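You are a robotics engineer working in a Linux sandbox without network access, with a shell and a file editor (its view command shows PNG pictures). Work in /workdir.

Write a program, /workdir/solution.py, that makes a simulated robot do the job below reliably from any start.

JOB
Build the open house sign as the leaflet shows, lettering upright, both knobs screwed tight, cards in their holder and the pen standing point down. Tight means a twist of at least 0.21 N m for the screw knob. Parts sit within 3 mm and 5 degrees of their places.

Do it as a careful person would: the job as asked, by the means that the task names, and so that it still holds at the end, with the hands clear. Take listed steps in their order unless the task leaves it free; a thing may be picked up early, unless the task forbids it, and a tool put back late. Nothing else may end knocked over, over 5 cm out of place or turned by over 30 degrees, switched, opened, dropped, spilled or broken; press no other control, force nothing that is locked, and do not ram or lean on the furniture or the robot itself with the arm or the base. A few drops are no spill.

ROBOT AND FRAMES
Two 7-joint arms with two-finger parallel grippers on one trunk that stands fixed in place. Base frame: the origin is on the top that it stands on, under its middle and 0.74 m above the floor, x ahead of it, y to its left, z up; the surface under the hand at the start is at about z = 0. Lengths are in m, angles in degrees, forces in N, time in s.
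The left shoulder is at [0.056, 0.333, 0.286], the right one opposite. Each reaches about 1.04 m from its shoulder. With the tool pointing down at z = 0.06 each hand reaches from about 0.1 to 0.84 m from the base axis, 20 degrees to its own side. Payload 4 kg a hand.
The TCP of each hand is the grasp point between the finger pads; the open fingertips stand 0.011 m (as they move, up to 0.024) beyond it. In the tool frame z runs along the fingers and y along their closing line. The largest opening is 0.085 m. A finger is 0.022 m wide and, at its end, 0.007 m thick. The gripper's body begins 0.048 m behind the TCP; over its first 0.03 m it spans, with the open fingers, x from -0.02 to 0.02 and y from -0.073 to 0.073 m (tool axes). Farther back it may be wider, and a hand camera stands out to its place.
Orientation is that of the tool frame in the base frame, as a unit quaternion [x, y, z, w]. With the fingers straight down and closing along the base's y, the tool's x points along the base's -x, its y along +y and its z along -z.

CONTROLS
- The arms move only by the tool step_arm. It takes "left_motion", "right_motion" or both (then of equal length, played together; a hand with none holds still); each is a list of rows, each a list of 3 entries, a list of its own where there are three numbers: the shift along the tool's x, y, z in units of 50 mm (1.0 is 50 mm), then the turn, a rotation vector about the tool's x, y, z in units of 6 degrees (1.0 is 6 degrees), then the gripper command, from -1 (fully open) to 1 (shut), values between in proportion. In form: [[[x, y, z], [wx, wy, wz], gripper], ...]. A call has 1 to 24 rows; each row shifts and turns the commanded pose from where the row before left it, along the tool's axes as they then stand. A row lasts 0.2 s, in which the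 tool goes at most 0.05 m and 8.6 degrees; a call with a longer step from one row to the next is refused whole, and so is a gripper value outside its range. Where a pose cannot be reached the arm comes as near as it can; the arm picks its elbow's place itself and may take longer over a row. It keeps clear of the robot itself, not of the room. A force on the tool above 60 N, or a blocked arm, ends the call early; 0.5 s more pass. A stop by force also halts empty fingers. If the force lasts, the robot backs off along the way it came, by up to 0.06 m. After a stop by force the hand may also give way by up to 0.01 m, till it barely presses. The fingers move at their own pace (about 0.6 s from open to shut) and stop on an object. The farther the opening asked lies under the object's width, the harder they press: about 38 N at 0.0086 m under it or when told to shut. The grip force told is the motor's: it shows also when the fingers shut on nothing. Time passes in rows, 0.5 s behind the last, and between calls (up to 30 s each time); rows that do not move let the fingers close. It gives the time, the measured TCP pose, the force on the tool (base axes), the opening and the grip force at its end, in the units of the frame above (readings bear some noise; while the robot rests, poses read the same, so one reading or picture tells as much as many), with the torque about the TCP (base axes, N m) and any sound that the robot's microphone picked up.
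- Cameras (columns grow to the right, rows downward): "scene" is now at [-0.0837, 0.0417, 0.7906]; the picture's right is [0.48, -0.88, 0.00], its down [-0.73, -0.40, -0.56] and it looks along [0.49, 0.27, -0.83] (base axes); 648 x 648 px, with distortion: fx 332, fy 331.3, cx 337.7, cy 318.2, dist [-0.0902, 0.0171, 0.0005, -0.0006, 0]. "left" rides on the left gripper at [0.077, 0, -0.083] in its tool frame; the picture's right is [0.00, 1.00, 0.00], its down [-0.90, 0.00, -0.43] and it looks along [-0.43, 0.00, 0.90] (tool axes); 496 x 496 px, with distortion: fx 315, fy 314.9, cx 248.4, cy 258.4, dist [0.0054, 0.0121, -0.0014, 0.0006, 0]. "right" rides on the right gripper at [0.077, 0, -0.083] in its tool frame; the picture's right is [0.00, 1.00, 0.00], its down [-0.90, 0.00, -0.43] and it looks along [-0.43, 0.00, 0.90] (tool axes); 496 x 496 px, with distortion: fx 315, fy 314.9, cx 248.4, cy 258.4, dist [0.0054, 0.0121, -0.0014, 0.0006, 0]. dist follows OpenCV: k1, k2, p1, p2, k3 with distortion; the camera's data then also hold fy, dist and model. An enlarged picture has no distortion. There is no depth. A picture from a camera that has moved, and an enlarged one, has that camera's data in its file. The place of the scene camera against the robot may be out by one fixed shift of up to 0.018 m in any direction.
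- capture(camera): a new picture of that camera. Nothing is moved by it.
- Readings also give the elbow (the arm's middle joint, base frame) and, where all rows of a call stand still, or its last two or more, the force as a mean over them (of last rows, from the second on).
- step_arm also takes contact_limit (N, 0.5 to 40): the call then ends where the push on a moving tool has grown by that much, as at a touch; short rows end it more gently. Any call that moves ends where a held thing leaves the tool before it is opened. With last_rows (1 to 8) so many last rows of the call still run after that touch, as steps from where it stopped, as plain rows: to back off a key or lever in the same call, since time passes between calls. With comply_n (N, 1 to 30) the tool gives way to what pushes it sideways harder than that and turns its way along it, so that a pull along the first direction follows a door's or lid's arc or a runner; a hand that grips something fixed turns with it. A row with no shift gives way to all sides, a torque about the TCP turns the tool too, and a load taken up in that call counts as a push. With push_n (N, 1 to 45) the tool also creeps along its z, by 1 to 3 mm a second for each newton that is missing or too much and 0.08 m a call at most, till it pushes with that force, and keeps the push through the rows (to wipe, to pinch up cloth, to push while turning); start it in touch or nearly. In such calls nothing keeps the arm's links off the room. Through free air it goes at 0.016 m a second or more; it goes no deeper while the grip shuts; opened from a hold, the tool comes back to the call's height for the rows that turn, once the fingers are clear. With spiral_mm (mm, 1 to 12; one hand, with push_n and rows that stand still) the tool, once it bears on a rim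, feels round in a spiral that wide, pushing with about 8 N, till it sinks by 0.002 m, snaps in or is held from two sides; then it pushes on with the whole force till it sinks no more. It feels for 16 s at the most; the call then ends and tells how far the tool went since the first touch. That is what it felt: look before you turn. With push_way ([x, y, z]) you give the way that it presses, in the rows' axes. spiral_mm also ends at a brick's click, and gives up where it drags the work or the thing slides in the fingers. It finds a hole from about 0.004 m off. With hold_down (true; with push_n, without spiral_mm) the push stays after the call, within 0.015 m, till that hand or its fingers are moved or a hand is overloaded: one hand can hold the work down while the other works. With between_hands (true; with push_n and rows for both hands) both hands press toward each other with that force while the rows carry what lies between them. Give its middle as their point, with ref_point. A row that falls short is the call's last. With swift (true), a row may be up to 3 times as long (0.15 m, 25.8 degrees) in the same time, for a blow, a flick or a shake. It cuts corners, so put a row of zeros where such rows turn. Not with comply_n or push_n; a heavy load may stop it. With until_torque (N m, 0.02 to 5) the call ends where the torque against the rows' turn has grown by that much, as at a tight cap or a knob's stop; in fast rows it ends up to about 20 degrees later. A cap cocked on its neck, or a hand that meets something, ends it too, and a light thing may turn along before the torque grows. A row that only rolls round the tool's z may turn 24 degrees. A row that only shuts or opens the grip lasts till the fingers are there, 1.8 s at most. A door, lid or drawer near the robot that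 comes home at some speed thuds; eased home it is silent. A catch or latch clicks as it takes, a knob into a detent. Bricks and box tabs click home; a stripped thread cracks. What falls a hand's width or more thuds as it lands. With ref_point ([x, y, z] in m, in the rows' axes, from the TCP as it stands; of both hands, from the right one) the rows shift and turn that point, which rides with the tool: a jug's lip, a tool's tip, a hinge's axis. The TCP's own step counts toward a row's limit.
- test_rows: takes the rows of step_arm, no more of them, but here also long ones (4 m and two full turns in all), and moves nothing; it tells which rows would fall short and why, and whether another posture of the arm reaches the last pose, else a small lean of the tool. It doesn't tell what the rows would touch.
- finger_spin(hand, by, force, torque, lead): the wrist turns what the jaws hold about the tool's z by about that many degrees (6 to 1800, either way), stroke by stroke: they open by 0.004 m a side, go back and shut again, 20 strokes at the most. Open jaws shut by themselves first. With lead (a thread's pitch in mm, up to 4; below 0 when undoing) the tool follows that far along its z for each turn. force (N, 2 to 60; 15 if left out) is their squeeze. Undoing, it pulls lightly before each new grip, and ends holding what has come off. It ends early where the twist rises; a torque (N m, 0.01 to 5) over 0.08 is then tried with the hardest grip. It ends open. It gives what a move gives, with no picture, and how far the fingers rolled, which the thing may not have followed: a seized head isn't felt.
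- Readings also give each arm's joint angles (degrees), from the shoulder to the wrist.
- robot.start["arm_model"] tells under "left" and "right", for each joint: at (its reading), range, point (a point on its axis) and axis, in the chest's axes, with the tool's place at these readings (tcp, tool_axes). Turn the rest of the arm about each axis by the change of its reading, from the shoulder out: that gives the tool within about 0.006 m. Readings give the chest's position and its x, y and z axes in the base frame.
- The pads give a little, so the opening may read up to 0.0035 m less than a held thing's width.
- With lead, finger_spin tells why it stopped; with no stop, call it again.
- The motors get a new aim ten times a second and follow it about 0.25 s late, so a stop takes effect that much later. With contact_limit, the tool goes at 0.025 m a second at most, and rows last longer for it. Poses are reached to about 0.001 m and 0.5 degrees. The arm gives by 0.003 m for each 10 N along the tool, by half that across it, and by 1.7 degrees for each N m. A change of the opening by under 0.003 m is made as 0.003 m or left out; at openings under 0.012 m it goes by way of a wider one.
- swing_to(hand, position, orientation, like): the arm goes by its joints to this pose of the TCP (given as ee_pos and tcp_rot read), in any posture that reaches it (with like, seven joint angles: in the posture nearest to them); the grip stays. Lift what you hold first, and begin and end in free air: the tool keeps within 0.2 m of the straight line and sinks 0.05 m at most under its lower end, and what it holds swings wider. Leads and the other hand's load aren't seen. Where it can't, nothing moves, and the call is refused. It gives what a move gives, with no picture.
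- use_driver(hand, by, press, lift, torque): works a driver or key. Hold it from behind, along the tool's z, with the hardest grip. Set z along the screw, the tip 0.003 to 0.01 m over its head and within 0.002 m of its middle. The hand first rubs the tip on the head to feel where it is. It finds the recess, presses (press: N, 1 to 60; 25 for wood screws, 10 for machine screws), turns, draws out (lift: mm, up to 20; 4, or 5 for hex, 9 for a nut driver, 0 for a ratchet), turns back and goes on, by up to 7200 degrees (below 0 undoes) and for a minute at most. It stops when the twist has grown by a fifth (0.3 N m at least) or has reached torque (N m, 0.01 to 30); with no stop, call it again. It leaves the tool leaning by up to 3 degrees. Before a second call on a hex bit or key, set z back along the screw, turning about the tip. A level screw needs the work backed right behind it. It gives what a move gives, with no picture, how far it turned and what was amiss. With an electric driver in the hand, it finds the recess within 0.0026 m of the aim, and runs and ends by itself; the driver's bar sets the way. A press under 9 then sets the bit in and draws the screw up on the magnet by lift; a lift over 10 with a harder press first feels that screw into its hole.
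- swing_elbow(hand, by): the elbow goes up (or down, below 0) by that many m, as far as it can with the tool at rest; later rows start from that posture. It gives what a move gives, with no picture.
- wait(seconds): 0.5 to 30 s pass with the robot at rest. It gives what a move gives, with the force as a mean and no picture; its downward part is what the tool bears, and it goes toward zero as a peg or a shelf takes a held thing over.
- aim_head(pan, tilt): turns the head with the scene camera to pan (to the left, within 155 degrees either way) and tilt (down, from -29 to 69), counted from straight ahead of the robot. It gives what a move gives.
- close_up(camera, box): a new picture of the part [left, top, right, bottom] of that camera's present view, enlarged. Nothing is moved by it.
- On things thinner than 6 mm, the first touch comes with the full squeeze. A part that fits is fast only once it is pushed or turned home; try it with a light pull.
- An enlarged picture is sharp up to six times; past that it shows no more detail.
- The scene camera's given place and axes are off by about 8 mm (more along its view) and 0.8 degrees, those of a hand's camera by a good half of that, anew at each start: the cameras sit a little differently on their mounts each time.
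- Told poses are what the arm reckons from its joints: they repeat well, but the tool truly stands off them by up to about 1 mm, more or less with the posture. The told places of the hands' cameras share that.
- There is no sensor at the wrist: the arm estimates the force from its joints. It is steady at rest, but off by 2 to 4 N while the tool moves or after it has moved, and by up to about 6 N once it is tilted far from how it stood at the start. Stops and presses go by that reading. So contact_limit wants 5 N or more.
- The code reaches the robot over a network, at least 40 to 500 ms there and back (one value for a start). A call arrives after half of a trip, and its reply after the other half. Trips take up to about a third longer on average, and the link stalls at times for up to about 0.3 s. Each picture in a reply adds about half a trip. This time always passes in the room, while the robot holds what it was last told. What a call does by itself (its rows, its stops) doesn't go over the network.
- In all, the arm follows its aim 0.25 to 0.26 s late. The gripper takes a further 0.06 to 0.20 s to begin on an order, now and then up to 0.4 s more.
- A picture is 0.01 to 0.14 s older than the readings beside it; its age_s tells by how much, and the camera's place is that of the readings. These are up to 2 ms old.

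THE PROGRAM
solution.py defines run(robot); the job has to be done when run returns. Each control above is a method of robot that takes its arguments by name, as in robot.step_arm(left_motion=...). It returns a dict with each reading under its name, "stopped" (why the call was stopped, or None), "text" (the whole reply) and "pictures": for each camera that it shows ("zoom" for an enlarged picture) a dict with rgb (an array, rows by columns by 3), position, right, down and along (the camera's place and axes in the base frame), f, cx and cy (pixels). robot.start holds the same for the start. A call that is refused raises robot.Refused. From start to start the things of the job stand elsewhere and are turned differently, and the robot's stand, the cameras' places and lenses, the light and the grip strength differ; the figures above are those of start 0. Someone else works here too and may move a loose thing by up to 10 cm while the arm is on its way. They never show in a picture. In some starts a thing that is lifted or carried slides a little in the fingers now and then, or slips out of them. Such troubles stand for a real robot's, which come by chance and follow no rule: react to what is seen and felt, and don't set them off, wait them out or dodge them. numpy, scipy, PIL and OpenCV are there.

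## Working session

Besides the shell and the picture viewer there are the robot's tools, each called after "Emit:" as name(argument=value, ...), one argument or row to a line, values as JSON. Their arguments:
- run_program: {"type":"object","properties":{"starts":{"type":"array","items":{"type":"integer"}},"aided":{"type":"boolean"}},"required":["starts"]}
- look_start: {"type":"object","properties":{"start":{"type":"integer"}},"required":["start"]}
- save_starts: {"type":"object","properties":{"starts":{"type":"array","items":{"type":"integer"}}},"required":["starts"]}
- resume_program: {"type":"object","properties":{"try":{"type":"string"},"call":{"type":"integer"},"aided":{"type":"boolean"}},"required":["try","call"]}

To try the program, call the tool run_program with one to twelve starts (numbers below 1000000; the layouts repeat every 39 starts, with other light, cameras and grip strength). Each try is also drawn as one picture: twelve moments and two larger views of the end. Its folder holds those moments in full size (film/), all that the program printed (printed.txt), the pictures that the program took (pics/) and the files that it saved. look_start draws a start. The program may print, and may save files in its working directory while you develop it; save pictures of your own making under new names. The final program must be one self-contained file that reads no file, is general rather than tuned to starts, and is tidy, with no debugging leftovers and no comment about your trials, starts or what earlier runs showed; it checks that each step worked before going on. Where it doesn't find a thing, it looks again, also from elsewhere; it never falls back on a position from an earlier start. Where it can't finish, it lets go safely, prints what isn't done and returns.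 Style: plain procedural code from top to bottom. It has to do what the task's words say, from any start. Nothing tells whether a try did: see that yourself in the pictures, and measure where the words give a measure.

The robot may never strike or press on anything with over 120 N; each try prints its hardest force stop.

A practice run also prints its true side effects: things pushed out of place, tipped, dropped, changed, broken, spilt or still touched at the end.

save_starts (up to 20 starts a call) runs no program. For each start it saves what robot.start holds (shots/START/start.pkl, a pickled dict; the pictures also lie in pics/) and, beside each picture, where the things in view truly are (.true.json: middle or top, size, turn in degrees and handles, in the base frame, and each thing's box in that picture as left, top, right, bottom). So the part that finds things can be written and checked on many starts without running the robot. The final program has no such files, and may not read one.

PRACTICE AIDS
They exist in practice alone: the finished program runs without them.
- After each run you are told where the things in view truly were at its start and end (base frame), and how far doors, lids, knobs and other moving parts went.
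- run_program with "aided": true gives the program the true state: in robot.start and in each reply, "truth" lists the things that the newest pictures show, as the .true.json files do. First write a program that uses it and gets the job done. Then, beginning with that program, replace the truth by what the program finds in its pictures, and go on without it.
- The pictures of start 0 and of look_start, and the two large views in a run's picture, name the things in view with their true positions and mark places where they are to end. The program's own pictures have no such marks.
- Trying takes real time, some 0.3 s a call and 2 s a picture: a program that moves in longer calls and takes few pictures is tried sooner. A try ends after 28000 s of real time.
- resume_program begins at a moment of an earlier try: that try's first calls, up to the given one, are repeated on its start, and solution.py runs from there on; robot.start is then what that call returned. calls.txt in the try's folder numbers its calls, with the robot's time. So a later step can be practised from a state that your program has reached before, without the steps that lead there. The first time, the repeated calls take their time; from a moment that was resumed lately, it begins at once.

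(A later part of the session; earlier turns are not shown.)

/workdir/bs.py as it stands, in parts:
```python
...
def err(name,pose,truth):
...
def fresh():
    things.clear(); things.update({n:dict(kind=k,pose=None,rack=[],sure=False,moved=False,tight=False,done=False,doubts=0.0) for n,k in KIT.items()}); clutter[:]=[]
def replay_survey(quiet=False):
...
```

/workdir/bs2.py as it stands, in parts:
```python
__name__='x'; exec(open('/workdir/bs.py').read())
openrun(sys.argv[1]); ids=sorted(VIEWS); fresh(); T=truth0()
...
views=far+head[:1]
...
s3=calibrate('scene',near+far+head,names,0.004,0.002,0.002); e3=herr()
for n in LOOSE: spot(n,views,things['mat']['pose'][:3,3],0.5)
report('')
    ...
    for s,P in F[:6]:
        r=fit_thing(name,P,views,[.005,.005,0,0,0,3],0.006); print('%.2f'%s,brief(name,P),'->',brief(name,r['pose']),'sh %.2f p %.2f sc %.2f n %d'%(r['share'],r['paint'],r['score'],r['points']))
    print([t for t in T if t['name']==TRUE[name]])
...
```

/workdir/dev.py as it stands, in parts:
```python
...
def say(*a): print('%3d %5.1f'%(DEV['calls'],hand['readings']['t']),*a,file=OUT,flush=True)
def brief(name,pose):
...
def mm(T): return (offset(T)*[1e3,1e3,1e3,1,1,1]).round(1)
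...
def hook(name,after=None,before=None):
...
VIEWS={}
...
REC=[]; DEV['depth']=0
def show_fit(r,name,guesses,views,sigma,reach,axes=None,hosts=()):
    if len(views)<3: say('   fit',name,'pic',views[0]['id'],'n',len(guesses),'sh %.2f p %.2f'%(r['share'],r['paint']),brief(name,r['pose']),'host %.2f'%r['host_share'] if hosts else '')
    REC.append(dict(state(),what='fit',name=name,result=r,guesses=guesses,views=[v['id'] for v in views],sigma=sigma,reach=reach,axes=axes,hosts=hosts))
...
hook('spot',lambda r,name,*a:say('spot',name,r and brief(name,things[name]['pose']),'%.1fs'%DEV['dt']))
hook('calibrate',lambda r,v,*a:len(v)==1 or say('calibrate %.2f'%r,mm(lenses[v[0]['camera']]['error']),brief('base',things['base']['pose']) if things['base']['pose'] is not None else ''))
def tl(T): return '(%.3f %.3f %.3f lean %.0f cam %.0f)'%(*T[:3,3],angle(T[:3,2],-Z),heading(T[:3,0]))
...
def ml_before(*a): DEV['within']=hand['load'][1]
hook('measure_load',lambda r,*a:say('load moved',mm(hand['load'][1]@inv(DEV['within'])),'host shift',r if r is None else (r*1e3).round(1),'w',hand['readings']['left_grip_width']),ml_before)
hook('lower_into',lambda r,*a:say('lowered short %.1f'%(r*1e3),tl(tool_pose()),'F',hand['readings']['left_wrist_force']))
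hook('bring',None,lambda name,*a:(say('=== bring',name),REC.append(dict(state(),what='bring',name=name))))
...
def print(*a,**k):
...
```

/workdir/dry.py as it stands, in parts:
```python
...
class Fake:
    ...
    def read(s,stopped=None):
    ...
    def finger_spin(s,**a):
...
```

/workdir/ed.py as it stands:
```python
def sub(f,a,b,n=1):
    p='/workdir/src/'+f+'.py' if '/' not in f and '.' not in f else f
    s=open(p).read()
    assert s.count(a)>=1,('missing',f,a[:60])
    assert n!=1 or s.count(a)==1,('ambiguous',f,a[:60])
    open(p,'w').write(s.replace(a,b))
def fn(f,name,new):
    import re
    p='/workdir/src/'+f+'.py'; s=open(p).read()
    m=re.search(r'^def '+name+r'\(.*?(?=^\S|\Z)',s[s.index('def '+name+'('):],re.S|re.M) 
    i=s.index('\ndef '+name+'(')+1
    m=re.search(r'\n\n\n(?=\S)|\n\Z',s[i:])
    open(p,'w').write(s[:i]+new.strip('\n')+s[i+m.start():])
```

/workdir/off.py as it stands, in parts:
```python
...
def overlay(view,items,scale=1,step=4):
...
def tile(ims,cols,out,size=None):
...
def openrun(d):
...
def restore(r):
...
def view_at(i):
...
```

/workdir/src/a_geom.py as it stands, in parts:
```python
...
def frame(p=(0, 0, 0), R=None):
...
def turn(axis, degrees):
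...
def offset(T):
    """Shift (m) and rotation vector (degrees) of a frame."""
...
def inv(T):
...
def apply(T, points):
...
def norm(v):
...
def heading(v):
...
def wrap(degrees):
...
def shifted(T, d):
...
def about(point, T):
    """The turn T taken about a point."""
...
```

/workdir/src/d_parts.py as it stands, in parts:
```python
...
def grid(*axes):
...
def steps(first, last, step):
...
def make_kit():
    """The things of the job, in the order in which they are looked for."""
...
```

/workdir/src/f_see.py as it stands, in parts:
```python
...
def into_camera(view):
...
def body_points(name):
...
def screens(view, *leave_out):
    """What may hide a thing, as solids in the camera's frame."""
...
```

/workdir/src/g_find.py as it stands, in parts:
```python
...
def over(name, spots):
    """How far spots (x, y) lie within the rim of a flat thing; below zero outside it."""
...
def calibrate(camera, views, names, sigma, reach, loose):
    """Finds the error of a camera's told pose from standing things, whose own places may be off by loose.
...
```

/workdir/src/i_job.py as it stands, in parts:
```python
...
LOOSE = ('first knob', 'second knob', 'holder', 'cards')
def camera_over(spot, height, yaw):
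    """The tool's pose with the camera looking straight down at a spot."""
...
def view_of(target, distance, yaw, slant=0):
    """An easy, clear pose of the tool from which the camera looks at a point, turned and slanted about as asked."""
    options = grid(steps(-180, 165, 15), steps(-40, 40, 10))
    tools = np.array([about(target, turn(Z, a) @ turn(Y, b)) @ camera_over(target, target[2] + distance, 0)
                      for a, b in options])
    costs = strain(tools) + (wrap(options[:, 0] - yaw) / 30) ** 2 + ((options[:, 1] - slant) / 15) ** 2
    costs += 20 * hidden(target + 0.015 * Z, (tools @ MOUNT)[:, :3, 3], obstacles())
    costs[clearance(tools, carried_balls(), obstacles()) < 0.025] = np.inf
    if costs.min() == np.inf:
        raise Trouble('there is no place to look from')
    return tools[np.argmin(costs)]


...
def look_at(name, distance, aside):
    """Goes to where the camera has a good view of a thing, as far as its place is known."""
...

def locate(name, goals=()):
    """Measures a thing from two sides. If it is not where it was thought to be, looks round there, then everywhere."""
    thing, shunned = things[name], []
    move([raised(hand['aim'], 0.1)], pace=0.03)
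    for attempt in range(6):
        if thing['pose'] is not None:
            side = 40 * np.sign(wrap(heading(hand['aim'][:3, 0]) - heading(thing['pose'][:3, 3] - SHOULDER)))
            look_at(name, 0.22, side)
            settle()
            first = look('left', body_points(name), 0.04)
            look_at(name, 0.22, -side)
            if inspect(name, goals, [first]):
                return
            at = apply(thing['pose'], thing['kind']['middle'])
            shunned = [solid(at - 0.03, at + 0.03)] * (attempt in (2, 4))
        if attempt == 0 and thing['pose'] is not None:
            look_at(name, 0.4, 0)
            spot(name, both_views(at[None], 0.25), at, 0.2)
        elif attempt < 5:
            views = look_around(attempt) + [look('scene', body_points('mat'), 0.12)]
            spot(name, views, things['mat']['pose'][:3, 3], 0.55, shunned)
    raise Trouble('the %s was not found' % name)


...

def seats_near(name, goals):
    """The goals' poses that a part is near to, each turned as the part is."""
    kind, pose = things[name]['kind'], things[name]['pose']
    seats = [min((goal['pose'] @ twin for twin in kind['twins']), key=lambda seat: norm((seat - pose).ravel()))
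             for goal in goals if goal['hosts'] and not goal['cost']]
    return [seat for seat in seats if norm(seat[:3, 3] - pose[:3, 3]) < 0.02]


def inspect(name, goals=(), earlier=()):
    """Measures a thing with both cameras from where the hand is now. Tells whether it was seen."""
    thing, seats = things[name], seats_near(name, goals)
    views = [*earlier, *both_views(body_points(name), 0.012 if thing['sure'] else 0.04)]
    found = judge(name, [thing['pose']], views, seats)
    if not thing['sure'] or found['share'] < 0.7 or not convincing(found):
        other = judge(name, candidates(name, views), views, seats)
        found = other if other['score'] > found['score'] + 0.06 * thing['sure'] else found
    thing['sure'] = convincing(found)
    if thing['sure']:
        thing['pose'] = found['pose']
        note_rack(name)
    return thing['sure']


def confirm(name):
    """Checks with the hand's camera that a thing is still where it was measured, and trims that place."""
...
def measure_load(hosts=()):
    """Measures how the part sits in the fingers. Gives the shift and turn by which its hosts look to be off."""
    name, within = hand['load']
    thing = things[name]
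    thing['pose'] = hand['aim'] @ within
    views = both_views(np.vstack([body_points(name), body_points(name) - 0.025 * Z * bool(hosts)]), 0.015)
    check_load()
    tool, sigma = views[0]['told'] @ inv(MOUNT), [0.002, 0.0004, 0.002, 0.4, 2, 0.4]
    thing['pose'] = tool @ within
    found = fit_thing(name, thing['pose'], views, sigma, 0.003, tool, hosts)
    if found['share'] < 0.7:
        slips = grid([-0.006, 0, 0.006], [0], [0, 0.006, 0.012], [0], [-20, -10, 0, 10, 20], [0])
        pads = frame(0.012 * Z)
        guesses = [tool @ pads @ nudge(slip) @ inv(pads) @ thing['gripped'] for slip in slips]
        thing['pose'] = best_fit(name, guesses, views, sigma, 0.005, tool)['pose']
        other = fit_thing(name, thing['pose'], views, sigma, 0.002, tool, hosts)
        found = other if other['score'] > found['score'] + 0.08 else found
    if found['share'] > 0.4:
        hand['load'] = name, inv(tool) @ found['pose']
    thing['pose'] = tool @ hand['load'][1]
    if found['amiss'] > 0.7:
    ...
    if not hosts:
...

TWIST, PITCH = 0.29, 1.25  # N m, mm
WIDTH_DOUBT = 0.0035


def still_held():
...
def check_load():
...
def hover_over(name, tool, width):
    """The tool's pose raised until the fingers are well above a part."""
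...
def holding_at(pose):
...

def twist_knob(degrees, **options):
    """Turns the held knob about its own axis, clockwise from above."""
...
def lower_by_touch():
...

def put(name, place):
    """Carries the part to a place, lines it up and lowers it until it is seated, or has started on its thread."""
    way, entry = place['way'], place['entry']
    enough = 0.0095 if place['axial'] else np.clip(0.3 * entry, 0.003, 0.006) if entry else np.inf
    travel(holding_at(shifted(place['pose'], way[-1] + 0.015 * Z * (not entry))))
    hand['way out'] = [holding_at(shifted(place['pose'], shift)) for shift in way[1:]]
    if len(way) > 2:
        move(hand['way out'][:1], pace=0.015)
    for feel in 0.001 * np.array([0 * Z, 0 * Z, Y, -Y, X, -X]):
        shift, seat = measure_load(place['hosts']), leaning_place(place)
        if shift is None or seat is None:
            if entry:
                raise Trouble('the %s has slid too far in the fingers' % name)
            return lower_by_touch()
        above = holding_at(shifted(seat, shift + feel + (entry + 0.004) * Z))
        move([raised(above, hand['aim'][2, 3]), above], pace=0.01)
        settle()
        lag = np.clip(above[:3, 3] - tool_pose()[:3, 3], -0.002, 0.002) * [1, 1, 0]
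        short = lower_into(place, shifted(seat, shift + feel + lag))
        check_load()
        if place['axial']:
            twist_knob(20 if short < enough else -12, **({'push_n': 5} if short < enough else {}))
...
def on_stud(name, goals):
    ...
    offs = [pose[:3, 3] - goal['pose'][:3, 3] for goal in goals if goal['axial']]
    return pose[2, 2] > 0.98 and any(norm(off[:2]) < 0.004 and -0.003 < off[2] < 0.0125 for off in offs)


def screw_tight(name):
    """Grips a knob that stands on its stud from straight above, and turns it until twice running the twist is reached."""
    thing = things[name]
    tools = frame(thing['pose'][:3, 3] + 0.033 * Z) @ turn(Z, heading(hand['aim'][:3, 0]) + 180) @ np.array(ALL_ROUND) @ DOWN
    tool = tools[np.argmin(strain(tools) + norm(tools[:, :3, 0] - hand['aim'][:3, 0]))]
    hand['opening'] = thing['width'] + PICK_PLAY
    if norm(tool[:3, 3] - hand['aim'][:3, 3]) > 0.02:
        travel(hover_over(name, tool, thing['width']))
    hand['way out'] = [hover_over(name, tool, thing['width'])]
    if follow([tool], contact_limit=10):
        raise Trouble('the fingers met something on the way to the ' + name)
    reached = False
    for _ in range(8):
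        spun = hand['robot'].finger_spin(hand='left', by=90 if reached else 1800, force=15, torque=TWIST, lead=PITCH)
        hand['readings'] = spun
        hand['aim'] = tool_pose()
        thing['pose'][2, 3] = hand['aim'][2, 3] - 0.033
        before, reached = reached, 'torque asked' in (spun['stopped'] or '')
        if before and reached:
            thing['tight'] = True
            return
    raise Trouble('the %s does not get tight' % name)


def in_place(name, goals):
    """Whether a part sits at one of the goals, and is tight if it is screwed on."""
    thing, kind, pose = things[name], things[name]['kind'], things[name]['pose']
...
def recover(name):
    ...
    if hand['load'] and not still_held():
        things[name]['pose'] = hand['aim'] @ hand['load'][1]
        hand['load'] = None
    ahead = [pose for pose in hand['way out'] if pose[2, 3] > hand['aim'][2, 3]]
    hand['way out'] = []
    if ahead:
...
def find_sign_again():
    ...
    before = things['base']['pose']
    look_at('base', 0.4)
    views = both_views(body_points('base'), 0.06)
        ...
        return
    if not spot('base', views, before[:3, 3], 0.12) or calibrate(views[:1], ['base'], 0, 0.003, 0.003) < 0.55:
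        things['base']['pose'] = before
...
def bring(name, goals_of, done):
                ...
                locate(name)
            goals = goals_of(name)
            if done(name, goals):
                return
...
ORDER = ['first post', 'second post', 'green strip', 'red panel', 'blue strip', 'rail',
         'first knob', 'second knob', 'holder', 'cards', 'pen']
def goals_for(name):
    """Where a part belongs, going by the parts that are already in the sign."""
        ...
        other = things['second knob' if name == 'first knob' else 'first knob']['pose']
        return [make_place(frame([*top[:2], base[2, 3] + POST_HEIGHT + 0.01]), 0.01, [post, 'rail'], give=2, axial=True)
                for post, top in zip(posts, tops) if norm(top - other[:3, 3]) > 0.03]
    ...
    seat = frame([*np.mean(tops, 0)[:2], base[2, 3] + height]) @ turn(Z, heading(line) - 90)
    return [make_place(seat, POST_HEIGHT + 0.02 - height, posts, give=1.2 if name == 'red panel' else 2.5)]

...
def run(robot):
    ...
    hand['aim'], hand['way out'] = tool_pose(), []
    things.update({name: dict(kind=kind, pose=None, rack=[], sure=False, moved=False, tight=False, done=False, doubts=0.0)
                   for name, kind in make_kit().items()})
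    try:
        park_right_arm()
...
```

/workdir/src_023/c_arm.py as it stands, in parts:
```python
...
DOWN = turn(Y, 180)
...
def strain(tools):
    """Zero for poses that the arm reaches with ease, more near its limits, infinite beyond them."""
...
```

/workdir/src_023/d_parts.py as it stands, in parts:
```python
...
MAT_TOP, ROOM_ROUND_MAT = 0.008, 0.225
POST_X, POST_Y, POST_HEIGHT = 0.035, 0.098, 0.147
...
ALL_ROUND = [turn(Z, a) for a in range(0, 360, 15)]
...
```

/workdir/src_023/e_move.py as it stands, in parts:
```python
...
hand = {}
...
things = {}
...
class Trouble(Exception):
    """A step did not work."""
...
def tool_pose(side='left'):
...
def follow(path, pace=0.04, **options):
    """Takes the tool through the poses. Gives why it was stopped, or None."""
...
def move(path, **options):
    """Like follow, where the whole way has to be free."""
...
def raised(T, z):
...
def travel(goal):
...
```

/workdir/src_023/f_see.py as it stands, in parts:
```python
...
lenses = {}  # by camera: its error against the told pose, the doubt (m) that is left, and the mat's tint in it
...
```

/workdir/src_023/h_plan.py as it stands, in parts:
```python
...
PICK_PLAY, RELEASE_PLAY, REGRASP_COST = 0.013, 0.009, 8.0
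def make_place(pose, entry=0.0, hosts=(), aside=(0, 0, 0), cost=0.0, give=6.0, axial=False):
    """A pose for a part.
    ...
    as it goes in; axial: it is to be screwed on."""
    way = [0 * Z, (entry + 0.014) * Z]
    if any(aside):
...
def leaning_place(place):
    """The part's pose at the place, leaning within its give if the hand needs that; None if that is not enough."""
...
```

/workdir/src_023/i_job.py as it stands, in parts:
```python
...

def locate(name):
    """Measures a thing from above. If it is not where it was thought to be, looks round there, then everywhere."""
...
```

```bash
cd /workdir && python - <<'E'
from ed import *
sub('i_job',"@ camera_over(target, target[2] + distance, 0)\n                      for a, b in options])","@ overhead for a, b in options])")
sub('i_job',"""    options = grid(steps(-180, 165, 15), steps(-40, 40, 10))
""","""    options = grid(steps(-180, 165, 15), steps(-40, 40, 10))
    overhead = camera_over(target + 0.12 * distance * X, target[2] + distance, 0)
""")
sub('i_job',"def locate(name, goals=()):","def locate(name):")
sub('i_job',"inspect(name, goals, [first])","inspect(name, [first])")
fn('i_job','seats_near','''
def seats_near(name):
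    """The poses of the goals that a part is near to, each turned as the part is."""
    kind, pose = things[name]['kind'], things[name]['pose']
    seats = [min((goal['pose'] @ twin for twin in kind['twins']), key=lambda seat: norm((seat - pose).ravel()))
             for goal in things[name]['goals'] if goal['hosts'] and not goal['cost']]
    return [seat for seat in seats if norm(seat[:3, 3] - pose[:3, 3]) < 0.02]
''')
sub('i_job',"def inspect(name, goals=(), earlier=()):","def inspect(name, earlier=()):")
sub('i_job',"seats_near(name, goals)","seats_near(name)")
sub('i_job',"0.025 * Z * bool(hosts)","0.03 * Z * bool(hosts)")
sub('i_job',"""WIDTH_DOUBT = 0.0035
""","""WIDTH_DOUBT = 0.0035
FEELS = 0.0012 * np.array([0 * X, 0 * X, X, -X, Y, -Y, X + Y, -X - Y, X - Y, Y - X, 2 * X, -2 * X])
""")
fn('i_job','lower_into','''
def lower_into(place, seat, feel):
    """Lines the part up just over its seat, aside by feel (in the tool's axes), and lowers it.

    Gives how far short of the seat it stopped; the whole entry if one of its ends was held back."""
    entry, seat = place['entry'], shifted(seat, hand['aim'][:3, :3] @ feel * [1, 1, 0])
    above = holding_at(shifted(seat, (entry + 0.004) * Z))
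    height = max(hand['aim'][2, 3], above[2, 3] + 0.002)
    move([raised(hand['aim'], height), raised(above, height), above], pace=0.01)
    settle()
    seat = shifted(seat, np.clip(above[:3, 3] - tool_pose()[:3, 3], -0.002, 0.002) * [1, 1, 0])
    before = hand['load'][1]
    for left in [entry - 0.036] * (entry > 0.04) + [-0.003]:
        stopped = follow([shifted(seat, left * Z) @ inv(before)], contact_limit=7)
        check_load()
        if len(place['hosts']) > 1:
            measure_load()
            if norm(offset(inv(before) @ hand['load'][1])[3:]) > 2.5:
                return entry
        if stopped:
            break
    return (tool_pose() @ before)[2, 3] - seat[2, 3]
''')
fn('i_job','twist_knob','''
def start_on_thread(name, place, seat):
    """Feels the top of the stud, seeks the spot where the knob sinks below that, and gives it a first twist."""
    top = lower_into(place, seat, 0.0045 * Y)
    if abs(top - place['entry']) > 0.004 or not any(lower_into(place, seat, feel) < top - 0.0011 for feel in FEELS):
        raise Trouble('the %s does not catch its stud' % name)
    follow([about(apply(hand['aim'], hand['load'][1][:3, 3]), turn(Z, -20)) @ hand['aim']], push_n=5)
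    hand['aim'] = tool_pose()
''')
fn('i_job','put','''
def put(name, place):
    """Carries the part to a place, lines it up and lowers it until it is seated, or has started on its thread."""
    way, entry = place['way'], place['entry']
    travel(holding_at(shifted(place['pose'], way[-1] + 0.015 * Z * (not entry))))
    hand['way out'] = [holding_at(shifted(place['pose'], shift)) for shift in way[1:]]
    if len(way) > 2:
        move(hand['way out'][:1], pace=0.015)
    for feel in FEELS[:6]:
        correction, seat = measure_load(place['hosts']), leaning_place(place)
        if seat is None:
            if entry:
                raise Trouble('the %s has slid too far in the fingers' % name)
            return lower_by_touch()
        if place['axial']:
            return start_on_thread(name, place, correction @ seat)
        if lower_into(place, correction @ seat, feel) < np.clip(0.3 * entry, 0.003, 0.006) or not entry:
            return
        move([raised(hand['aim'], holding_at(shifted(seat, way[1]))[2, 3])], pace=0.015)
    raise Trouble('the %s does not go in' % name)
''')
sub('h_plan',"way = [0 * Z, (entry + 0.014) * Z]","way = [0 * Z, (entry + (0.03 if axial else 0.014)) * Z]")
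fn('i_job','screw_tight','''
def screw_tight(name):
    """Grips a knob that stands on its stud from straight above, and turns it until it holds the twist twice running."""
    thing = things[name]
    tools = frame(thing['pose'][:3, 3] + KNOB_GRIP * Z) @ turn(Z, heading(hand['aim'][:3, 0])) @ np.array(ALL_ROUND) @ DOWN
    tool = tools[np.argmin(strain(tools) + norm(tools[:, :3, 0] - hand['aim'][:3, 0]))]
    hand['opening'] = thing['width'] + PICK_PLAY
    if norm(tool[:3, 3] - hand['aim'][:3, 3]) > 0.02:
        travel(hover_over(name, tool, thing['width']))
    hand['way out'] = [hover_over(name, tool, thing['width'])]
    if follow([tool], contact_limit=10):
        raise Trouble('the fingers met something on the way to the ' + name)
    reached = False
    for _ in range(8):
        spun = hand['robot'].finger_spin(hand='left', by=90 if reached else 1800, force=15, torque=TWIST, lead=PITCH)
        hand['readings'] = spun
        sunk, hand['aim'] = hand['aim'][2, 3] - tool_pose()[2, 3], tool_pose()
        thing['pose'][2, 3] = hand['aim'][2, 3] - KNOB_GRIP
        before, reached = reached, 'torque asked' in (spun['stopped'] or '')
        if before and reached:
            thing['tight'] = True
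            return
        if spun['fingers rolled'] > 600 and sunk < 0.0008:
            break
    raise Trouble('the %s does not get tight' % name)
''')
sub('i_job',"TWIST, PITCH = 0.29, 1.25  # N m, mm\n","TWIST, PITCH = 0.29, 1.25  # N m, mm\nKNOB_GRIP = 0.033\n")
sub('i_job',"""        things[name]['pose'] = hand['aim'] @ hand['load'][1]
        hand['load'] = None
""","""        things[name]['pose'] = hand['aim'] @ hand['load'][1]
        things[name]['pose'][2, 3] -= body_points(name)[:, 2].min() - MAT_TOP
        hand['load'] = None
""")
sub('i_job',"look_at('base', 0.4)","look_at('base', 0.26, 0)")
sub('i_job',"calibrate(views[:1], ['base'], 0, 0.003, 0.003)","calibrate('left', views[:1], ['base'], 0, 0.003, 0.003)")
sub('i_job',"            goals = goals_of(name)\n","            goals = things[name]['goals'] = goals_of(name)\n")
sub('i_job',"""    things.update({name: dict(kind=kind, pose=None, rack=[], sure=False, moved=False, tight=False, done=False, doubts=0.0)
                   for name, kind in make_kit().items()})
""","""    for name, kind in make_kit().items():
        things[name] = dict(kind=kind, pose=None, rack=[], goals=[], doubts=0.0,
                            sure=False, moved=False, tight=False, done=False)
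""")
sub('i_job',"""make_place(frame([*top[:2], base[2, 3] + POST_HEIGHT + 0.01]), 0.01, [post, 'rail'], give=2, axial=True)""","""make_place(frame([*top[:2], base[2, 3] + POST_HEIGHT + 0.01]), 0.009, [post], give=2, axial=True)""")
sub('i_job',"POST_HEIGHT + 0.02 - height","STUD_TOP - height")
sub('i_job',"and -0.003 < off[2] < 0.0125","and -0.003 < off[2] < 0.0115")
# dev hooks
sub('dev.py',"'host %.2f'%r['host_share'] if hosts else '')","'amiss %.2f'%r['amiss'] if hosts else '')")
sub('dev.py',"    if len(views)<3: say('   fit'","    if len(views)<4: say('   fit'")
sub('dev.py',"hook('calibrate',lambda r,v,*a:len(v)==1 or say('calibrate %.2f'%r,mm(lenses[v[0]['camera']]['error'])","hook('calibrate',lambda r,c,v,*a:len(v)==1 or say('calibrate %.2f'%r,c,mm(lenses[c]['error'])")
sub('dev.py',"'host shift',r if r is None else (r*1e3).round(1)","'host shift',mm(inv(tool_pose())@r@tool_pose())")
sub('dev.py',"say('lowered short %.1f'%(r*1e3),tl(tool_pose())","say('lowered short %.1f'%(r*1e3),'feel',a[2]*1e3,'off',((tool_pose()@hand['load'][1])[:2,3]-a[1][:2,3])*1e3,tl(tool_pose())")
E
cat > ev.py <<'E'
# replay of recorded vision events: python ev.py RUN [name filter] [first id]
__name__='x'; exec(open('/workdir/bs.py').read())
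openrun(sys.argv[1]); old=int(RUN.split('/')[-1][:3])<24
FILT=sys.argv[2] if len(sys.argv)>2 else ''
groups={}
for r in REC:
    if r['what']=='fit' and r['views'][0]>sorted(VIEWS)[7] and len(r['views'])<4: groups.setdefault(tuple(r['views']),[]).append(r)
LENS={}
if old:
    fn='/tmp/lens_%s.pkl'%RUN.split('/')[-1]
    if not glob.glob(fn):
        argv=sys.argv; sys.argv=argv[:2]; src=open('bs2.py').read(); exec(src[:src.index('for n in LOOSE')].split('\n',1)[1]); sys.argv=argv
        pickle.dump({k:dict(v,doubt=0.002) for k,v in lenses.items()},open(fn,'wb'))
    LENS=pickle.load(open(fn,'rb'))
settle=lambda:None; check_load=lambda:None
_fit=fit_thing; LAST=[]
def fit_thing(*a,**k): r=_fit(*a,**k); LAST.append(r); return r
for ids,rs in groups.items():
    r=rs[0]; name=r['name']
    if FILT not in name or (len(sys.argv)>3 and ids[0]!=int(sys.argv[3])): continue
    restore(r); lenses.update(LENS); views=[view_at(i) for i in ids]
    for t in things.values(): t.setdefault('goals',[]); t.setdefault('done',False)
    thing=things[name]; truth=r['truth']
    for k in range(REC.index(r) if 0 else 0): pass
    if thing['pose'] is None: continue
    if old:
        for n,t in things.items():   # true places for the others
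            if t['pose'] is not None and 'post' in n and n!=name and t['moved'] and over('base',t['pose'][None,:2,3])[0]>0:
                s=np.sign((t['pose'][:3,3]-things['base']['pose'][:3,3])@things['base']['pose'][:3,1])
                t['pose']=things['base']['pose']@frame([POST_X,s*POST_Y,0])@turn(Z,90+90*s)
        if name in ORDER and thing['moved']: thing['goals']=goals_for(name)
    both_views=lambda *a:views[-2:]; look=lambda *a:views[0]
    e0=err(name,thing['pose'],truth); LAST.clear(); t0=time.process_time(); extra=''
    if r['axes'] is not None:
        what='load'; hosts=[h for h in r['hosts'] if h!='rail']
        try: c=measure_load(hosts); extra='corr %s amiss %.2f'%((offset(inv(thing['pose'])@c@thing['pose'])*[1e3,1e3,1e3,1,1,1]).round(1)[[0,1,2,5]],LAST[0]['amiss']) if hosts else ''
        except Trouble as e: extra='TROUBLE %s %.2f'%(e,LAST[0]['amiss'])
        ok=True
    elif len(ids)==1: what='conf'; ok=confirm(name)
    else: what='insp' if thing['sure'] else 'INSP'; ok=inspect(name,views[:-2])
    f=[x for x in LAST if np.allclose(x['pose'],thing['pose'])]; f=f[-1] if f else max(LAST,key=lambda x:x['score'])
    e=err(name,f['pose'],truth)
    if e is None: continue
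    dy=wrap(heading(f['pose'][:3,1] if abs(f['pose'][2,2])>.8 else f['pose'][:3,2])-e[2]['yaw'])
    dy=0 if name in('pen',) or 'knob' in name and f['pose'][2,2]>.8 else wrap(dy-90*('knob' in name)) if 'knob' in name or 'post' in name else wrap(2*dy)/2
    bad=norm(e[0])>2.2 or (abs(e[1])>3.5 and 'knob' not in name) or abs(e[1])>10
    print('%s %s %3d %-11s %s sh %.2f p %.2f n%4d e0 %5.1f err %s tilt %5.1f yaw %6.1f %s %s %.1fs'%(RUN.split('/')[-1][:3]+'_'+RUN.split('start')[-1],what,ids[0],name,'ok ' if ok else 'NO ',f['share'],f['paint'],f['points'],norm(e0[0]),e[0].round(1),e[1],dy,extra,'BAD' if bad else '',time.process_time()-t0),flush=True)
    if len(sys.argv)>3:
        thing['pose']=f['pose']; names=[name]+[h for h in r['hosts']]
        tile([overlay(v,[(things[n]['kind'],into_camera(v)@things[n]['pose'],screens(v,n)) for n in names],1,5) for v in views],len(views),'a.png',640); print(e[2])
        for x in sorted(LAST,key=lambda x:-x['score'])[:8]: print('   ',brief(name,x['pose']),'sh %.2f p %.2f sc %.2f'%(x['share'],x['paint'],x['score']))
E
sed -i 's/done=False,doubts=0.0/done=False,doubts=0.0,goals=[]/' bs.py; time python ev.py 023_start64
```

```text
023_64 INSP  30 cards       ok  sh 0.87 p 0.93 n 572 e0   7.7 err [-0.4 -0.3 -0.4] tilt   0.1 yaw   -0.5   2.7s
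023_64 INSP  35 holder      ok  sh 0.57 p 0.58 n 703 e0   5.5 err [-4.4 -3.8  0. ] tilt   0.0 yaw    0.3  BAD 5.0s
023_64 INSP  40 second knob ok  sh 0.57 p 0.91 n 188 e0   2.8 err [-0.2 -0.9 -0.3] tilt   0.0 yaw    0.5   1.2s
023_64 INSP  45 first knob  ok  sh 0.61 p 0.87 n 194 e0   2.3 err [-1.  -0.7 -0.3] tilt   0.0 yaw -179.5   1.2s
023_64 conf  50 first knob  ok  sh 0.60 p 0.84 n 167 e0   1.3 err [-0.9 -0.7 -0.3] tilt   0.0 yaw -179.8   0.0s
023_64 load  60 first knob  ok  sh 0.67 p 0.83 n  83 e0   1.3 err [-0.3 -0.5  0.3] tilt   0.1 yaw   -0.1   1.6s
023_64 insp  69 first knob  ok  sh 0.60 p 0.86 n 223 e0   1.5 err [ 0.2 -1.  -0.3] tilt   0.0 yaw   -1.7   1.4s
023_64 conf  75 first knob  NO  sh 0.47 p 0.94 n 200 e0   1.1 err [ 0.2 -0.8 -0.3] tilt   0.0 yaw    0.7   0.0s
023_64 load  86 first knob  ok  sh 0.67 p 0.94 n 100 e0   0.8 err [-0.  -0.3  0.3] tilt  -0.7 yaw    0.0   1.7s
023_64 insp  95 first knob  ok  sh 0.71 p 0.96 n 211 e0   0.6 err [-0.4 -0.5 -0.3] tilt   0.0 yaw    0.0   0.3s
023_64 conf 102 second knob ok  sh 0.68 p 0.82 n 169 e0   1.1 err [-0.2 -0.5 -0.3] tilt  -0.0 yaw    0.3   0.0s
023_64 load 112 second knob ok  sh 0.81 p 0.83 n  77 e0   1.0 err [ 0.5 -0.6 -1.4] tilt   1.0 yaw    2.0   0.0s
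023_64 insp 121 second knob ok  sh 0.52 p 0.89 n 225 e0   1.4 err [ 0.7 -0.2 -0.4] tilt   0.0 yaw   -0.1   1.2s
023_64 conf 130 second knob ok  sh 0.52 p 0.87 n 213 e0   0.5 err [ 0.  -0.2 -0.3] tilt  -0.0 yaw    1.2   0.0s
023_64 load 141 second knob ok  sh 0.63 p 0.97 n 108 e0   0.3 err [-0.4 -0.6 -0.4] tilt   0.9 yaw    0.0   1.1s
023_64 insp 149 second knob ok  sh 0.70 p 0.97 n 208 e0   1.0 err [-1.  -1.3 -0.4] tilt   0.0 yaw    0.0   0.9s
023_64 INSP 155 first post  ok  sh 0.82 p 0.80 n 444 e0   2.1 err [-0.3 -0.7 -0. ] tilt   0.0 yaw   -0.3   1.5s
023_64 conf 159 first post  ok  sh 0.75 p 0.91 n 465 e0   3.0 err [-1.3 -0.7 -2. ] tilt   0.0 yaw    0.2  BAD 0.0s
023_64 load 170 first post  ok  sh 0.83 p 0.78 n 446 e0   4.0 err [-0.8 -1.1 -0.7] tilt   0.3 yaw    0.9 corr [ 0.1 -0.1 -0.1  0. ] amiss 0.13  0.1s
023_64 insp 179 first post  ok  sh 0.89 p 0.95 n 763 e0   0.6 err [-0.1 -1.2 -0. ] tilt   0.0 yaw    0.2   0.4s
023_64 INSP 185 second post ok  sh 0.79 p 0.73 n 352 e0   2.1 err [-0.3 -1.2 -0. ] tilt   0.0 yaw    0.3   1.7s
023_64 conf 189 second post ok  sh 0.74 p 0.88 n 466 e0   3.1 err [-1.2 -1.1 -2. ] tilt   0.0 yaw    0.5  BAD 0.0s
023_64 load 199 second post ok  sh 0.81 p 0.67 n 285 e0   3.0 err [-0.5 -0.1  0.2] tilt   0.5 yaw    0.0 corr [ 0.1 -0.2 -0.2  0. ] amiss 0.07  0.1s
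023_64 insp 208 second post ok  sh 0.89 p 0.88 n 517 e0   0.7 err [ 0.2 -0.9 -0. ] tilt   0.1 yaw   -0.4   0.3s
023_64 INSP 214 green strip ok  sh 0.71 p 0.91 n 147 e0   1.3 err [-0.7 -0.7  0. ] tilt   0.0 yaw   -0.0   0.4s
023_64 conf 220 green strip ok  sh 0.55 p 0.90 n 220 e0   3.4 err [ 0.8 -0.6 -3.2] tilt   7.8 yaw   -0.0  BAD 0.0s
023_64 load 231 green strip ok  sh 0.71 p 0.94 n 405 e0   4.1 err [-0.2  0.6 -1.2] tilt   0.3 yaw   -0.3 corr [-0.2 -0.4 -0.1 -0.1] amiss 0.16  2.3s
023_64 load 237 green strip ok  sh 0.78 p 0.93 n 296 e0   3.8 err [ 0.3  0.9 -1. ] tilt  -0.3 yaw   -0.3   0.1s
023_64 insp 244 green strip ok  sh 0.69 p 0.94 n 486 e0   1.7 err [0.1 7.2 0. ] tilt   0.0 yaw   -0.1  BAD 1.7s
023_64 INSP 251 red panel   ok  sh 0.73 p 0.90 n 129 e0   1.4 err [ 0.1 -0.8  0. ] tilt   0.0 yaw   -0.0   0.3s
023_64 conf 255 red panel   NO  sh 0.50 p 0.93 n 222 e0   4.9 err [ 2.1 -1.6 -4.1] tilt   5.8 yaw    1.0  BAD 0.0s
023_64 load 265 red panel   ok  sh 0.53 p 0.84 n 502 e0   4.6 err [-0.4 -0.7 -3.6] tilt  -2.0 yaw   -0.3 corr [-0.3 -0.1 -0.1 -0.1] amiss 0.18 BAD 2.5s
023_64 load 271 red panel   ok  sh 0.55 p 0.86 n 434 e0   4.7 err [-0.9 -0.6 -4.1] tilt  -2.7 yaw   -0.3  BAD 2.2s
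023_64 load 275 red panel   ok  sh 0.63 p 0.87 n 500 e0   4.9 err [-0.  -1.  -1.3] tilt  -0.6 yaw   -0.2 corr [-0.7 -0.2 -0.1 -0.1] amiss 0.17  2.5s
023_64 load 281 red panel   ok  sh 0.82 p 0.91 n 427 e0   4.5 err [ 0.7  0.4 -2.3] tilt  -0.9 yaw   -0.3  BAD 0.0s
023_64 insp 287 red panel   ok  sh 0.93 p 0.95 n 381 e0   2.8 err [ 0.7 -0.6 -0. ] tilt   0.6 yaw   -0.1   0.3s
023_64 INSP 292 blue strip  ok  sh 0.59 p 0.78 n 120 e0   3.5 err [-0.5 -0.7  0. ] tilt   0.0 yaw   -0.6   0.4s
023_64 conf 297 blue strip  ok  sh 0.91 p 0.97 n 200 e0   0.8 err [ 0.1 -0.8  0. ] tilt   0.0 yaw   -0.0   0.0s
023_64 load 308 blue strip  ok  sh 0.72 p 0.88 n 427 e0   2.0 err [-0.4 -1.1  0.2] tilt  -0.6 yaw   -0.4 corr [-0.2 -0.1 -0.  -0. ] amiss 0.16  0.1s
023_64 load 314 blue strip  ok  sh 0.66 p 0.90 n 353 e0   1.6 err [ 0.3 -0.1 -1.8] tilt  -0.8 yaw   -0.2   2.0s
023_64 insp 321 blue strip  ok  sh 0.75 p 0.87 n 427 e0   1.1 err [-0.3  0.4  0. ] tilt   0.5 yaw   -0.3   0.3s
023_64 INSP 326 rail        ok  sh 0.93 p 0.86 n 565 e0   0.6 err [-0.2 -0.8  0. ] tilt   0.0 yaw   -0.0   1.0s
023_64 conf 331 rail        ok  sh 0.94 p 0.97 n 254 e0   0.8 err [-0.1 -0.4  0. ] tilt   0.0 yaw   -0.0   0.0s
023_64 load 341 rail        ok  sh 0.86 p 0.86 n 452 e0   0.9 err [-0.3 -0.4  0.2] tilt   0.1 yaw   -0.0 corr [-0.1  0.1 -0.   0.1] amiss 0.19  0.1s
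023_64 insp 350 rail        ok  sh 0.85 p 0.97 n 717 e0   0.7 err [-0.6 -0.   0. ] tilt   0.1 yaw   -0.1   0.3s
023_64 conf 355 first knob  ok  sh 0.51 p 0.91 n 222 e0   0.7 err [-0.3 -1.  -0.3] tilt   0.0 yaw    0.0   0.0s
023_64 load 365 first knob  ok  sh 0.54 p 0.88 n 150 e0   2.6 err [-0.3 -0.4  0.1] tilt  -0.4 yaw    0.0 corr [-0.1 -0.5 -0.   0. ] amiss 0.28  1.6s
023_64 insp 380 first knob  ok  sh 0.55 p 0.94 n 298 e0   1.9 err [-0.1 -0.7  0.7] tilt   0.0 yaw    0.0   0.4s
023_64 conf 384 second knob ok  sh 0.68 p 0.96 n 205 e0   1.7 err [-1.  -0.7 -0.3] tilt   0.0 yaw    0.0   0.0s
023_64 load 394 second knob ok  sh 0.58 p 0.92 n 135 e0   1.0 err [-0.6 -0.6 -0.6] tilt   0.2 yaw    0.0 corr [-0.1 -0.1 -0.   0. ] amiss 0.24  1.6s
023_64 load 403 second knob ok  sh 0.58 p 0.91 n 125 e0   0.9 err [-0.3 -1.   0.8] tilt  -0.9 yaw    0.0 corr [-0.  -0.2  0.   0. ] amiss 0.26  1.5s
023_64 load 412 second knob ok  sh 0.59 p 0.88 n 125 e0   0.7 err [-0.1 -0.8  0.3] tilt  -0.9 yaw    0.0 corr [-0.2  0.1 -0.   0. ] amiss 0.26  1.5s
023_64 load 421 second knob ok  sh 0.59 p 0.88 n 125 e0   0.4 err [-0.3 -0.6  0.6] tilt  -0.9 yaw    0.0 corr [ 0. -0. -0.  0.] amiss 0.20  1.5s
023_64 load 430 second knob ok  sh 0.60 p 0.89 n 126 e0   0.7 err [-0.4 -0.8  0.5] tilt  -0.8 yaw    0.0 corr [ 0.   0.6 -0.   0. ] amiss 0.23  1.5s
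023_64 insp 445 second knob ok  sh 0.61 p 0.95 n 243 e0   0.7 err [-0.4 -0.9  0.7] tilt   0.0 yaw    0.0   0.4s
023_64 conf 450 holder      ok  sh 0.77 p 0.68 n 492 e0   0.7 err [-0.2 -0.6  0. ] tilt   0.0 yaw    0.4   0.0s
023_64 load 462 holder      ok  sh 0.70 p 0.62 n 404 e0   0.4 err [ 0.1 -0.4  0.2] tilt  -0.3 yaw   -0.1 corr [-0.1  0.1 -0.1  0. ] amiss 0.20  0.1s
023_64 insp 471 holder      ok  sh 0.57 p 0.52 n 483 e0   0.7 err [-0.6 -0.9  0. ] tilt   0.2 yaw    0.2   4.4s
023_64 conf 479 cards       NO  sh 0.30 p 0.83 n 383 e0   5.5 err [ 0.6  1.4 -5.4] tilt  -1.2 yaw   -2.2  BAD 0.0s
023_64 INSP 481 cards       ok  sh 0.63 p 0.98 n 367 e0   5.5 err [ 1.6  2.1 -5. ] tilt 164.9 yaw    0.6  BAD 2.8s
023_64 INSP 487 cards       ok  sh 0.87 p 0.92 n 538 e0   3.6 err [-0.4 -0.9 -0.6] tilt  -0.2 yaw    0.3   2.7s
023_64 conf 491 cards       ok  sh 0.72 p 0.96 n 260 e0   1.1 err [ 0.2 -0.3 -0.6] tilt  -0.2 yaw    0.4   0.0s
023_64 load 505 cards       ok  sh 0.79 p 0.91 n 242 e0   0.8 err [-0.1 -0.2 -0.7] tilt  -0.5 yaw   -0.3 corr [ 0.3  0.3 -0.4  0. ] amiss 0.16  0.1s
023_64 insp 514 cards       ok  sh 0.80 p 0.97 n 293 e0   0.4 err [-0.5 -0.2 -0.5] tilt   0.2 yaw    0.1   0.5s
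023_64 INSP 523 pen         ok  sh 0.80 p 0.99 n 195 e0   1.2 err [-0.6 -0.6  0. ] tilt   0.0 yaw    0.0   0.3s
023_64 conf 527 pen         ok  sh 0.73 p 0.98 n 174 e0   0.9 err [-0.2 -0.9  0. ] tilt   0.0 yaw    0.0   0.0s
023_64 load 538 pen         ok  sh 0.74 p 0.97 n 118 e0   1.4 err [ 0.  -1.  -0.2] tilt   0.1 yaw    0.0 corr [ 0.2  0.3 -0.2  0. ] amiss 0.30  0.1s
023_64 insp 547 pen         ok  sh 0.83 p 0.98 n 207 e0   0.6 err [-0.6  0.3  0. ] tilt   0.4 yaw    0.0   0.2s
real	1m20.085s
user	1m20.616s
sys	0m0.349s
```

```bash
cd /workdir && python ev.py 023_start64 holder 35; cp a.png b.png; python ev.py 023_start64 red 265; cp a.png c.png;  python ev.py 023_start64 knob 75; cp a.png d.png; python ev.py 023_start64 knob 365; python - <<'E'
from PIL import Image
import numpy as np
a,b,c,d=[np.array(Image.open(f'/workdir/{x}.png')) for x in 'abcd']
W=np.zeros((1280,1920,3),np.uint8); W[:640,:1280]=b; W[:640,1280:]=d; W[640:,:1280]=c; W[640:,1280:]=a[:,:640]
Image.fromarray(W).save('/workdir/a.png')
E
```

```text
023_64 INSP  35 holder      ok  sh 0.57 p 0.58 n 703 e0   5.5 err [-4.4 -3.8  0. ] tilt   0.0 yaw    0.3  BAD 4.6s
{'name': 'card holder', 'centre': [0.189, 0.142, 0.022], 'size': [0.1, 0.026, 0.028], 'yaw': -54.0, 'tilt': 0, 'foot_top_z': [0.008, 0.036]}
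    (0.1846 0.1383 0.0220 yaw 126.3 tilt 0.0) sh 0.57 p 0.58 sc 0.83
    (0.1846 0.1383 0.0220 yaw 126.3 tilt 0.0) sh 0.57 p 0.58 sc 0.83
    (0.1846 0.1383 0.0220 yaw 126.3 tilt 0.0) sh 0.57 p 0.58 sc 0.83
    (0.1846 0.1382 0.0220 yaw 126.3 tilt 0.0) sh 0.57 p 0.58 sc 0.83
    (0.1847 0.1382 0.0220 yaw 126.2 tilt 0.0) sh 0.56 p 0.58 sc 0.82
    (0.1847 0.1382 0.0220 yaw 126.2 tilt 0.0) sh 0.56 p 0.58 sc 0.82
    (0.1847 0.1382 0.0220 yaw 126.2 tilt 0.0) sh 0.56 p 0.58 sc 0.82
    (0.1920 0.1441 0.0218 yaw 126.2 tilt 1.1) sh 0.56 p 0.54 sc 0.81
023_64 load 265 red panel   ok  sh 0.53 p 0.84 n 502 e0   4.6 err [-0.4 -0.7 -3.6] tilt  -2.0 yaw   -0.3 corr [-0.3 -0.1 -0.1 -0.1] amiss 0.18 BAD 2.3s
{'name': 'red sign panel', 'centre': [0.28, 0.39, 0.262], 'size': [0.186, 0.006, 0.086], 'yaw': -90.0, 'tilt': 3, 'foot_top_z': [0.214, 0.31]}
    (0.2796 0.3894 0.2583 yaw 89.7 tilt 1.2) sh 0.55 p 0.87 sc 0.79
    (0.2795 0.3893 0.2587 yaw 89.7 tilt 1.2) sh 0.54 p 0.86 sc 0.77
    (0.2796 0.3893 0.2584 yaw 89.7 tilt 1.0) sh 0.53 p 0.84 sc 0.76
    (0.2796 0.3934 0.2581 yaw 89.7 tilt 0.6) sh 0.43 p 0.88 sc 0.68
    (0.2797 0.3899 0.2526 yaw 89.7 tilt 0.6) sh 0.44 p 0.84 sc 0.68
    (0.2796 0.3931 0.2580 yaw 90.1 tilt 8.9) sh 0.36 p 0.88 sc 0.61
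    (0.2797 0.3940 0.2525 yaw 89.7 tilt 0.8) sh 0.36 p 0.83 sc 0.60
    (0.2796 0.3947 0.2523 yaw 89.8 tilt 9.1) sh 0.33 p 0.85 sc 0.58
023_64 conf  75 first knob  NO  sh 0.47 p 0.94 n 200 e0   1.1 err [ 0.2 -0.8 -0.3] tilt   0.0 yaw    0.7   0.0s
{'name': 'screw knob', 'centre': [0.407, 0.069, 0.023], 'size': [0.03, 0.03, 0.037], 'yaw': 150.0, 'tilt': 90, 'foot_top_z': [0.004, 0.042]}
    (0.4072 0.0682 0.0227 yaw 150.7 tilt 90.0) sh 0.47 p 0.94 sc 0.72
023_64 load 365 first knob  ok  sh 0.54 p 0.88 n 150 e0   2.6 err [-0.3 -0.4  0.1] tilt  -0.4 yaw    0.0 corr [-0.1 -0.5 -0.   0. ] amiss 0.28  1.6s
{'name': 'screw knob', 'centre': [0.28, 0.292, 0.235], 'size': [0.03, 0.03, 0.037], 'yaw': 60.0, 'tilt': 1, 'foot_top_z': [0.216, 0.254]}
    (0.2797 0.2916 0.2351 yaw 74.8 tilt 0.6) sh 0.54 p 0.88 sc 0.75
    (0.2796 0.2914 0.2348 yaw 74.8 tilt 0.5) sh 0.54 p 0.89 sc 0.75
    (0.2795 0.2911 0.2341 yaw 74.8 tilt 0.5) sh 0.42 p 0.88 sc 0.64
    (0.2794 0.2905 0.2336 yaw 74.9 tilt 10.2) sh 0.41 p 0.87 sc 0.63
    (0.2803 0.2942 0.2338 yaw 74.9 tilt 10.3) sh 0.37 p 0.88 sc 0.59
    (0.2794 0.2906 0.2333 yaw 74.8 tilt 9.6) sh 0.33 p 0.89 sc 0.56
    (0.2805 0.2946 0.2342 yaw 75.0 tilt 20.0) sh 0.35 p 0.83 sc 0.55
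    (0.2792 0.2897 0.2335 yaw 75.0 tilt 20.0) sh 0.33 p 0.88 sc 0.55
```

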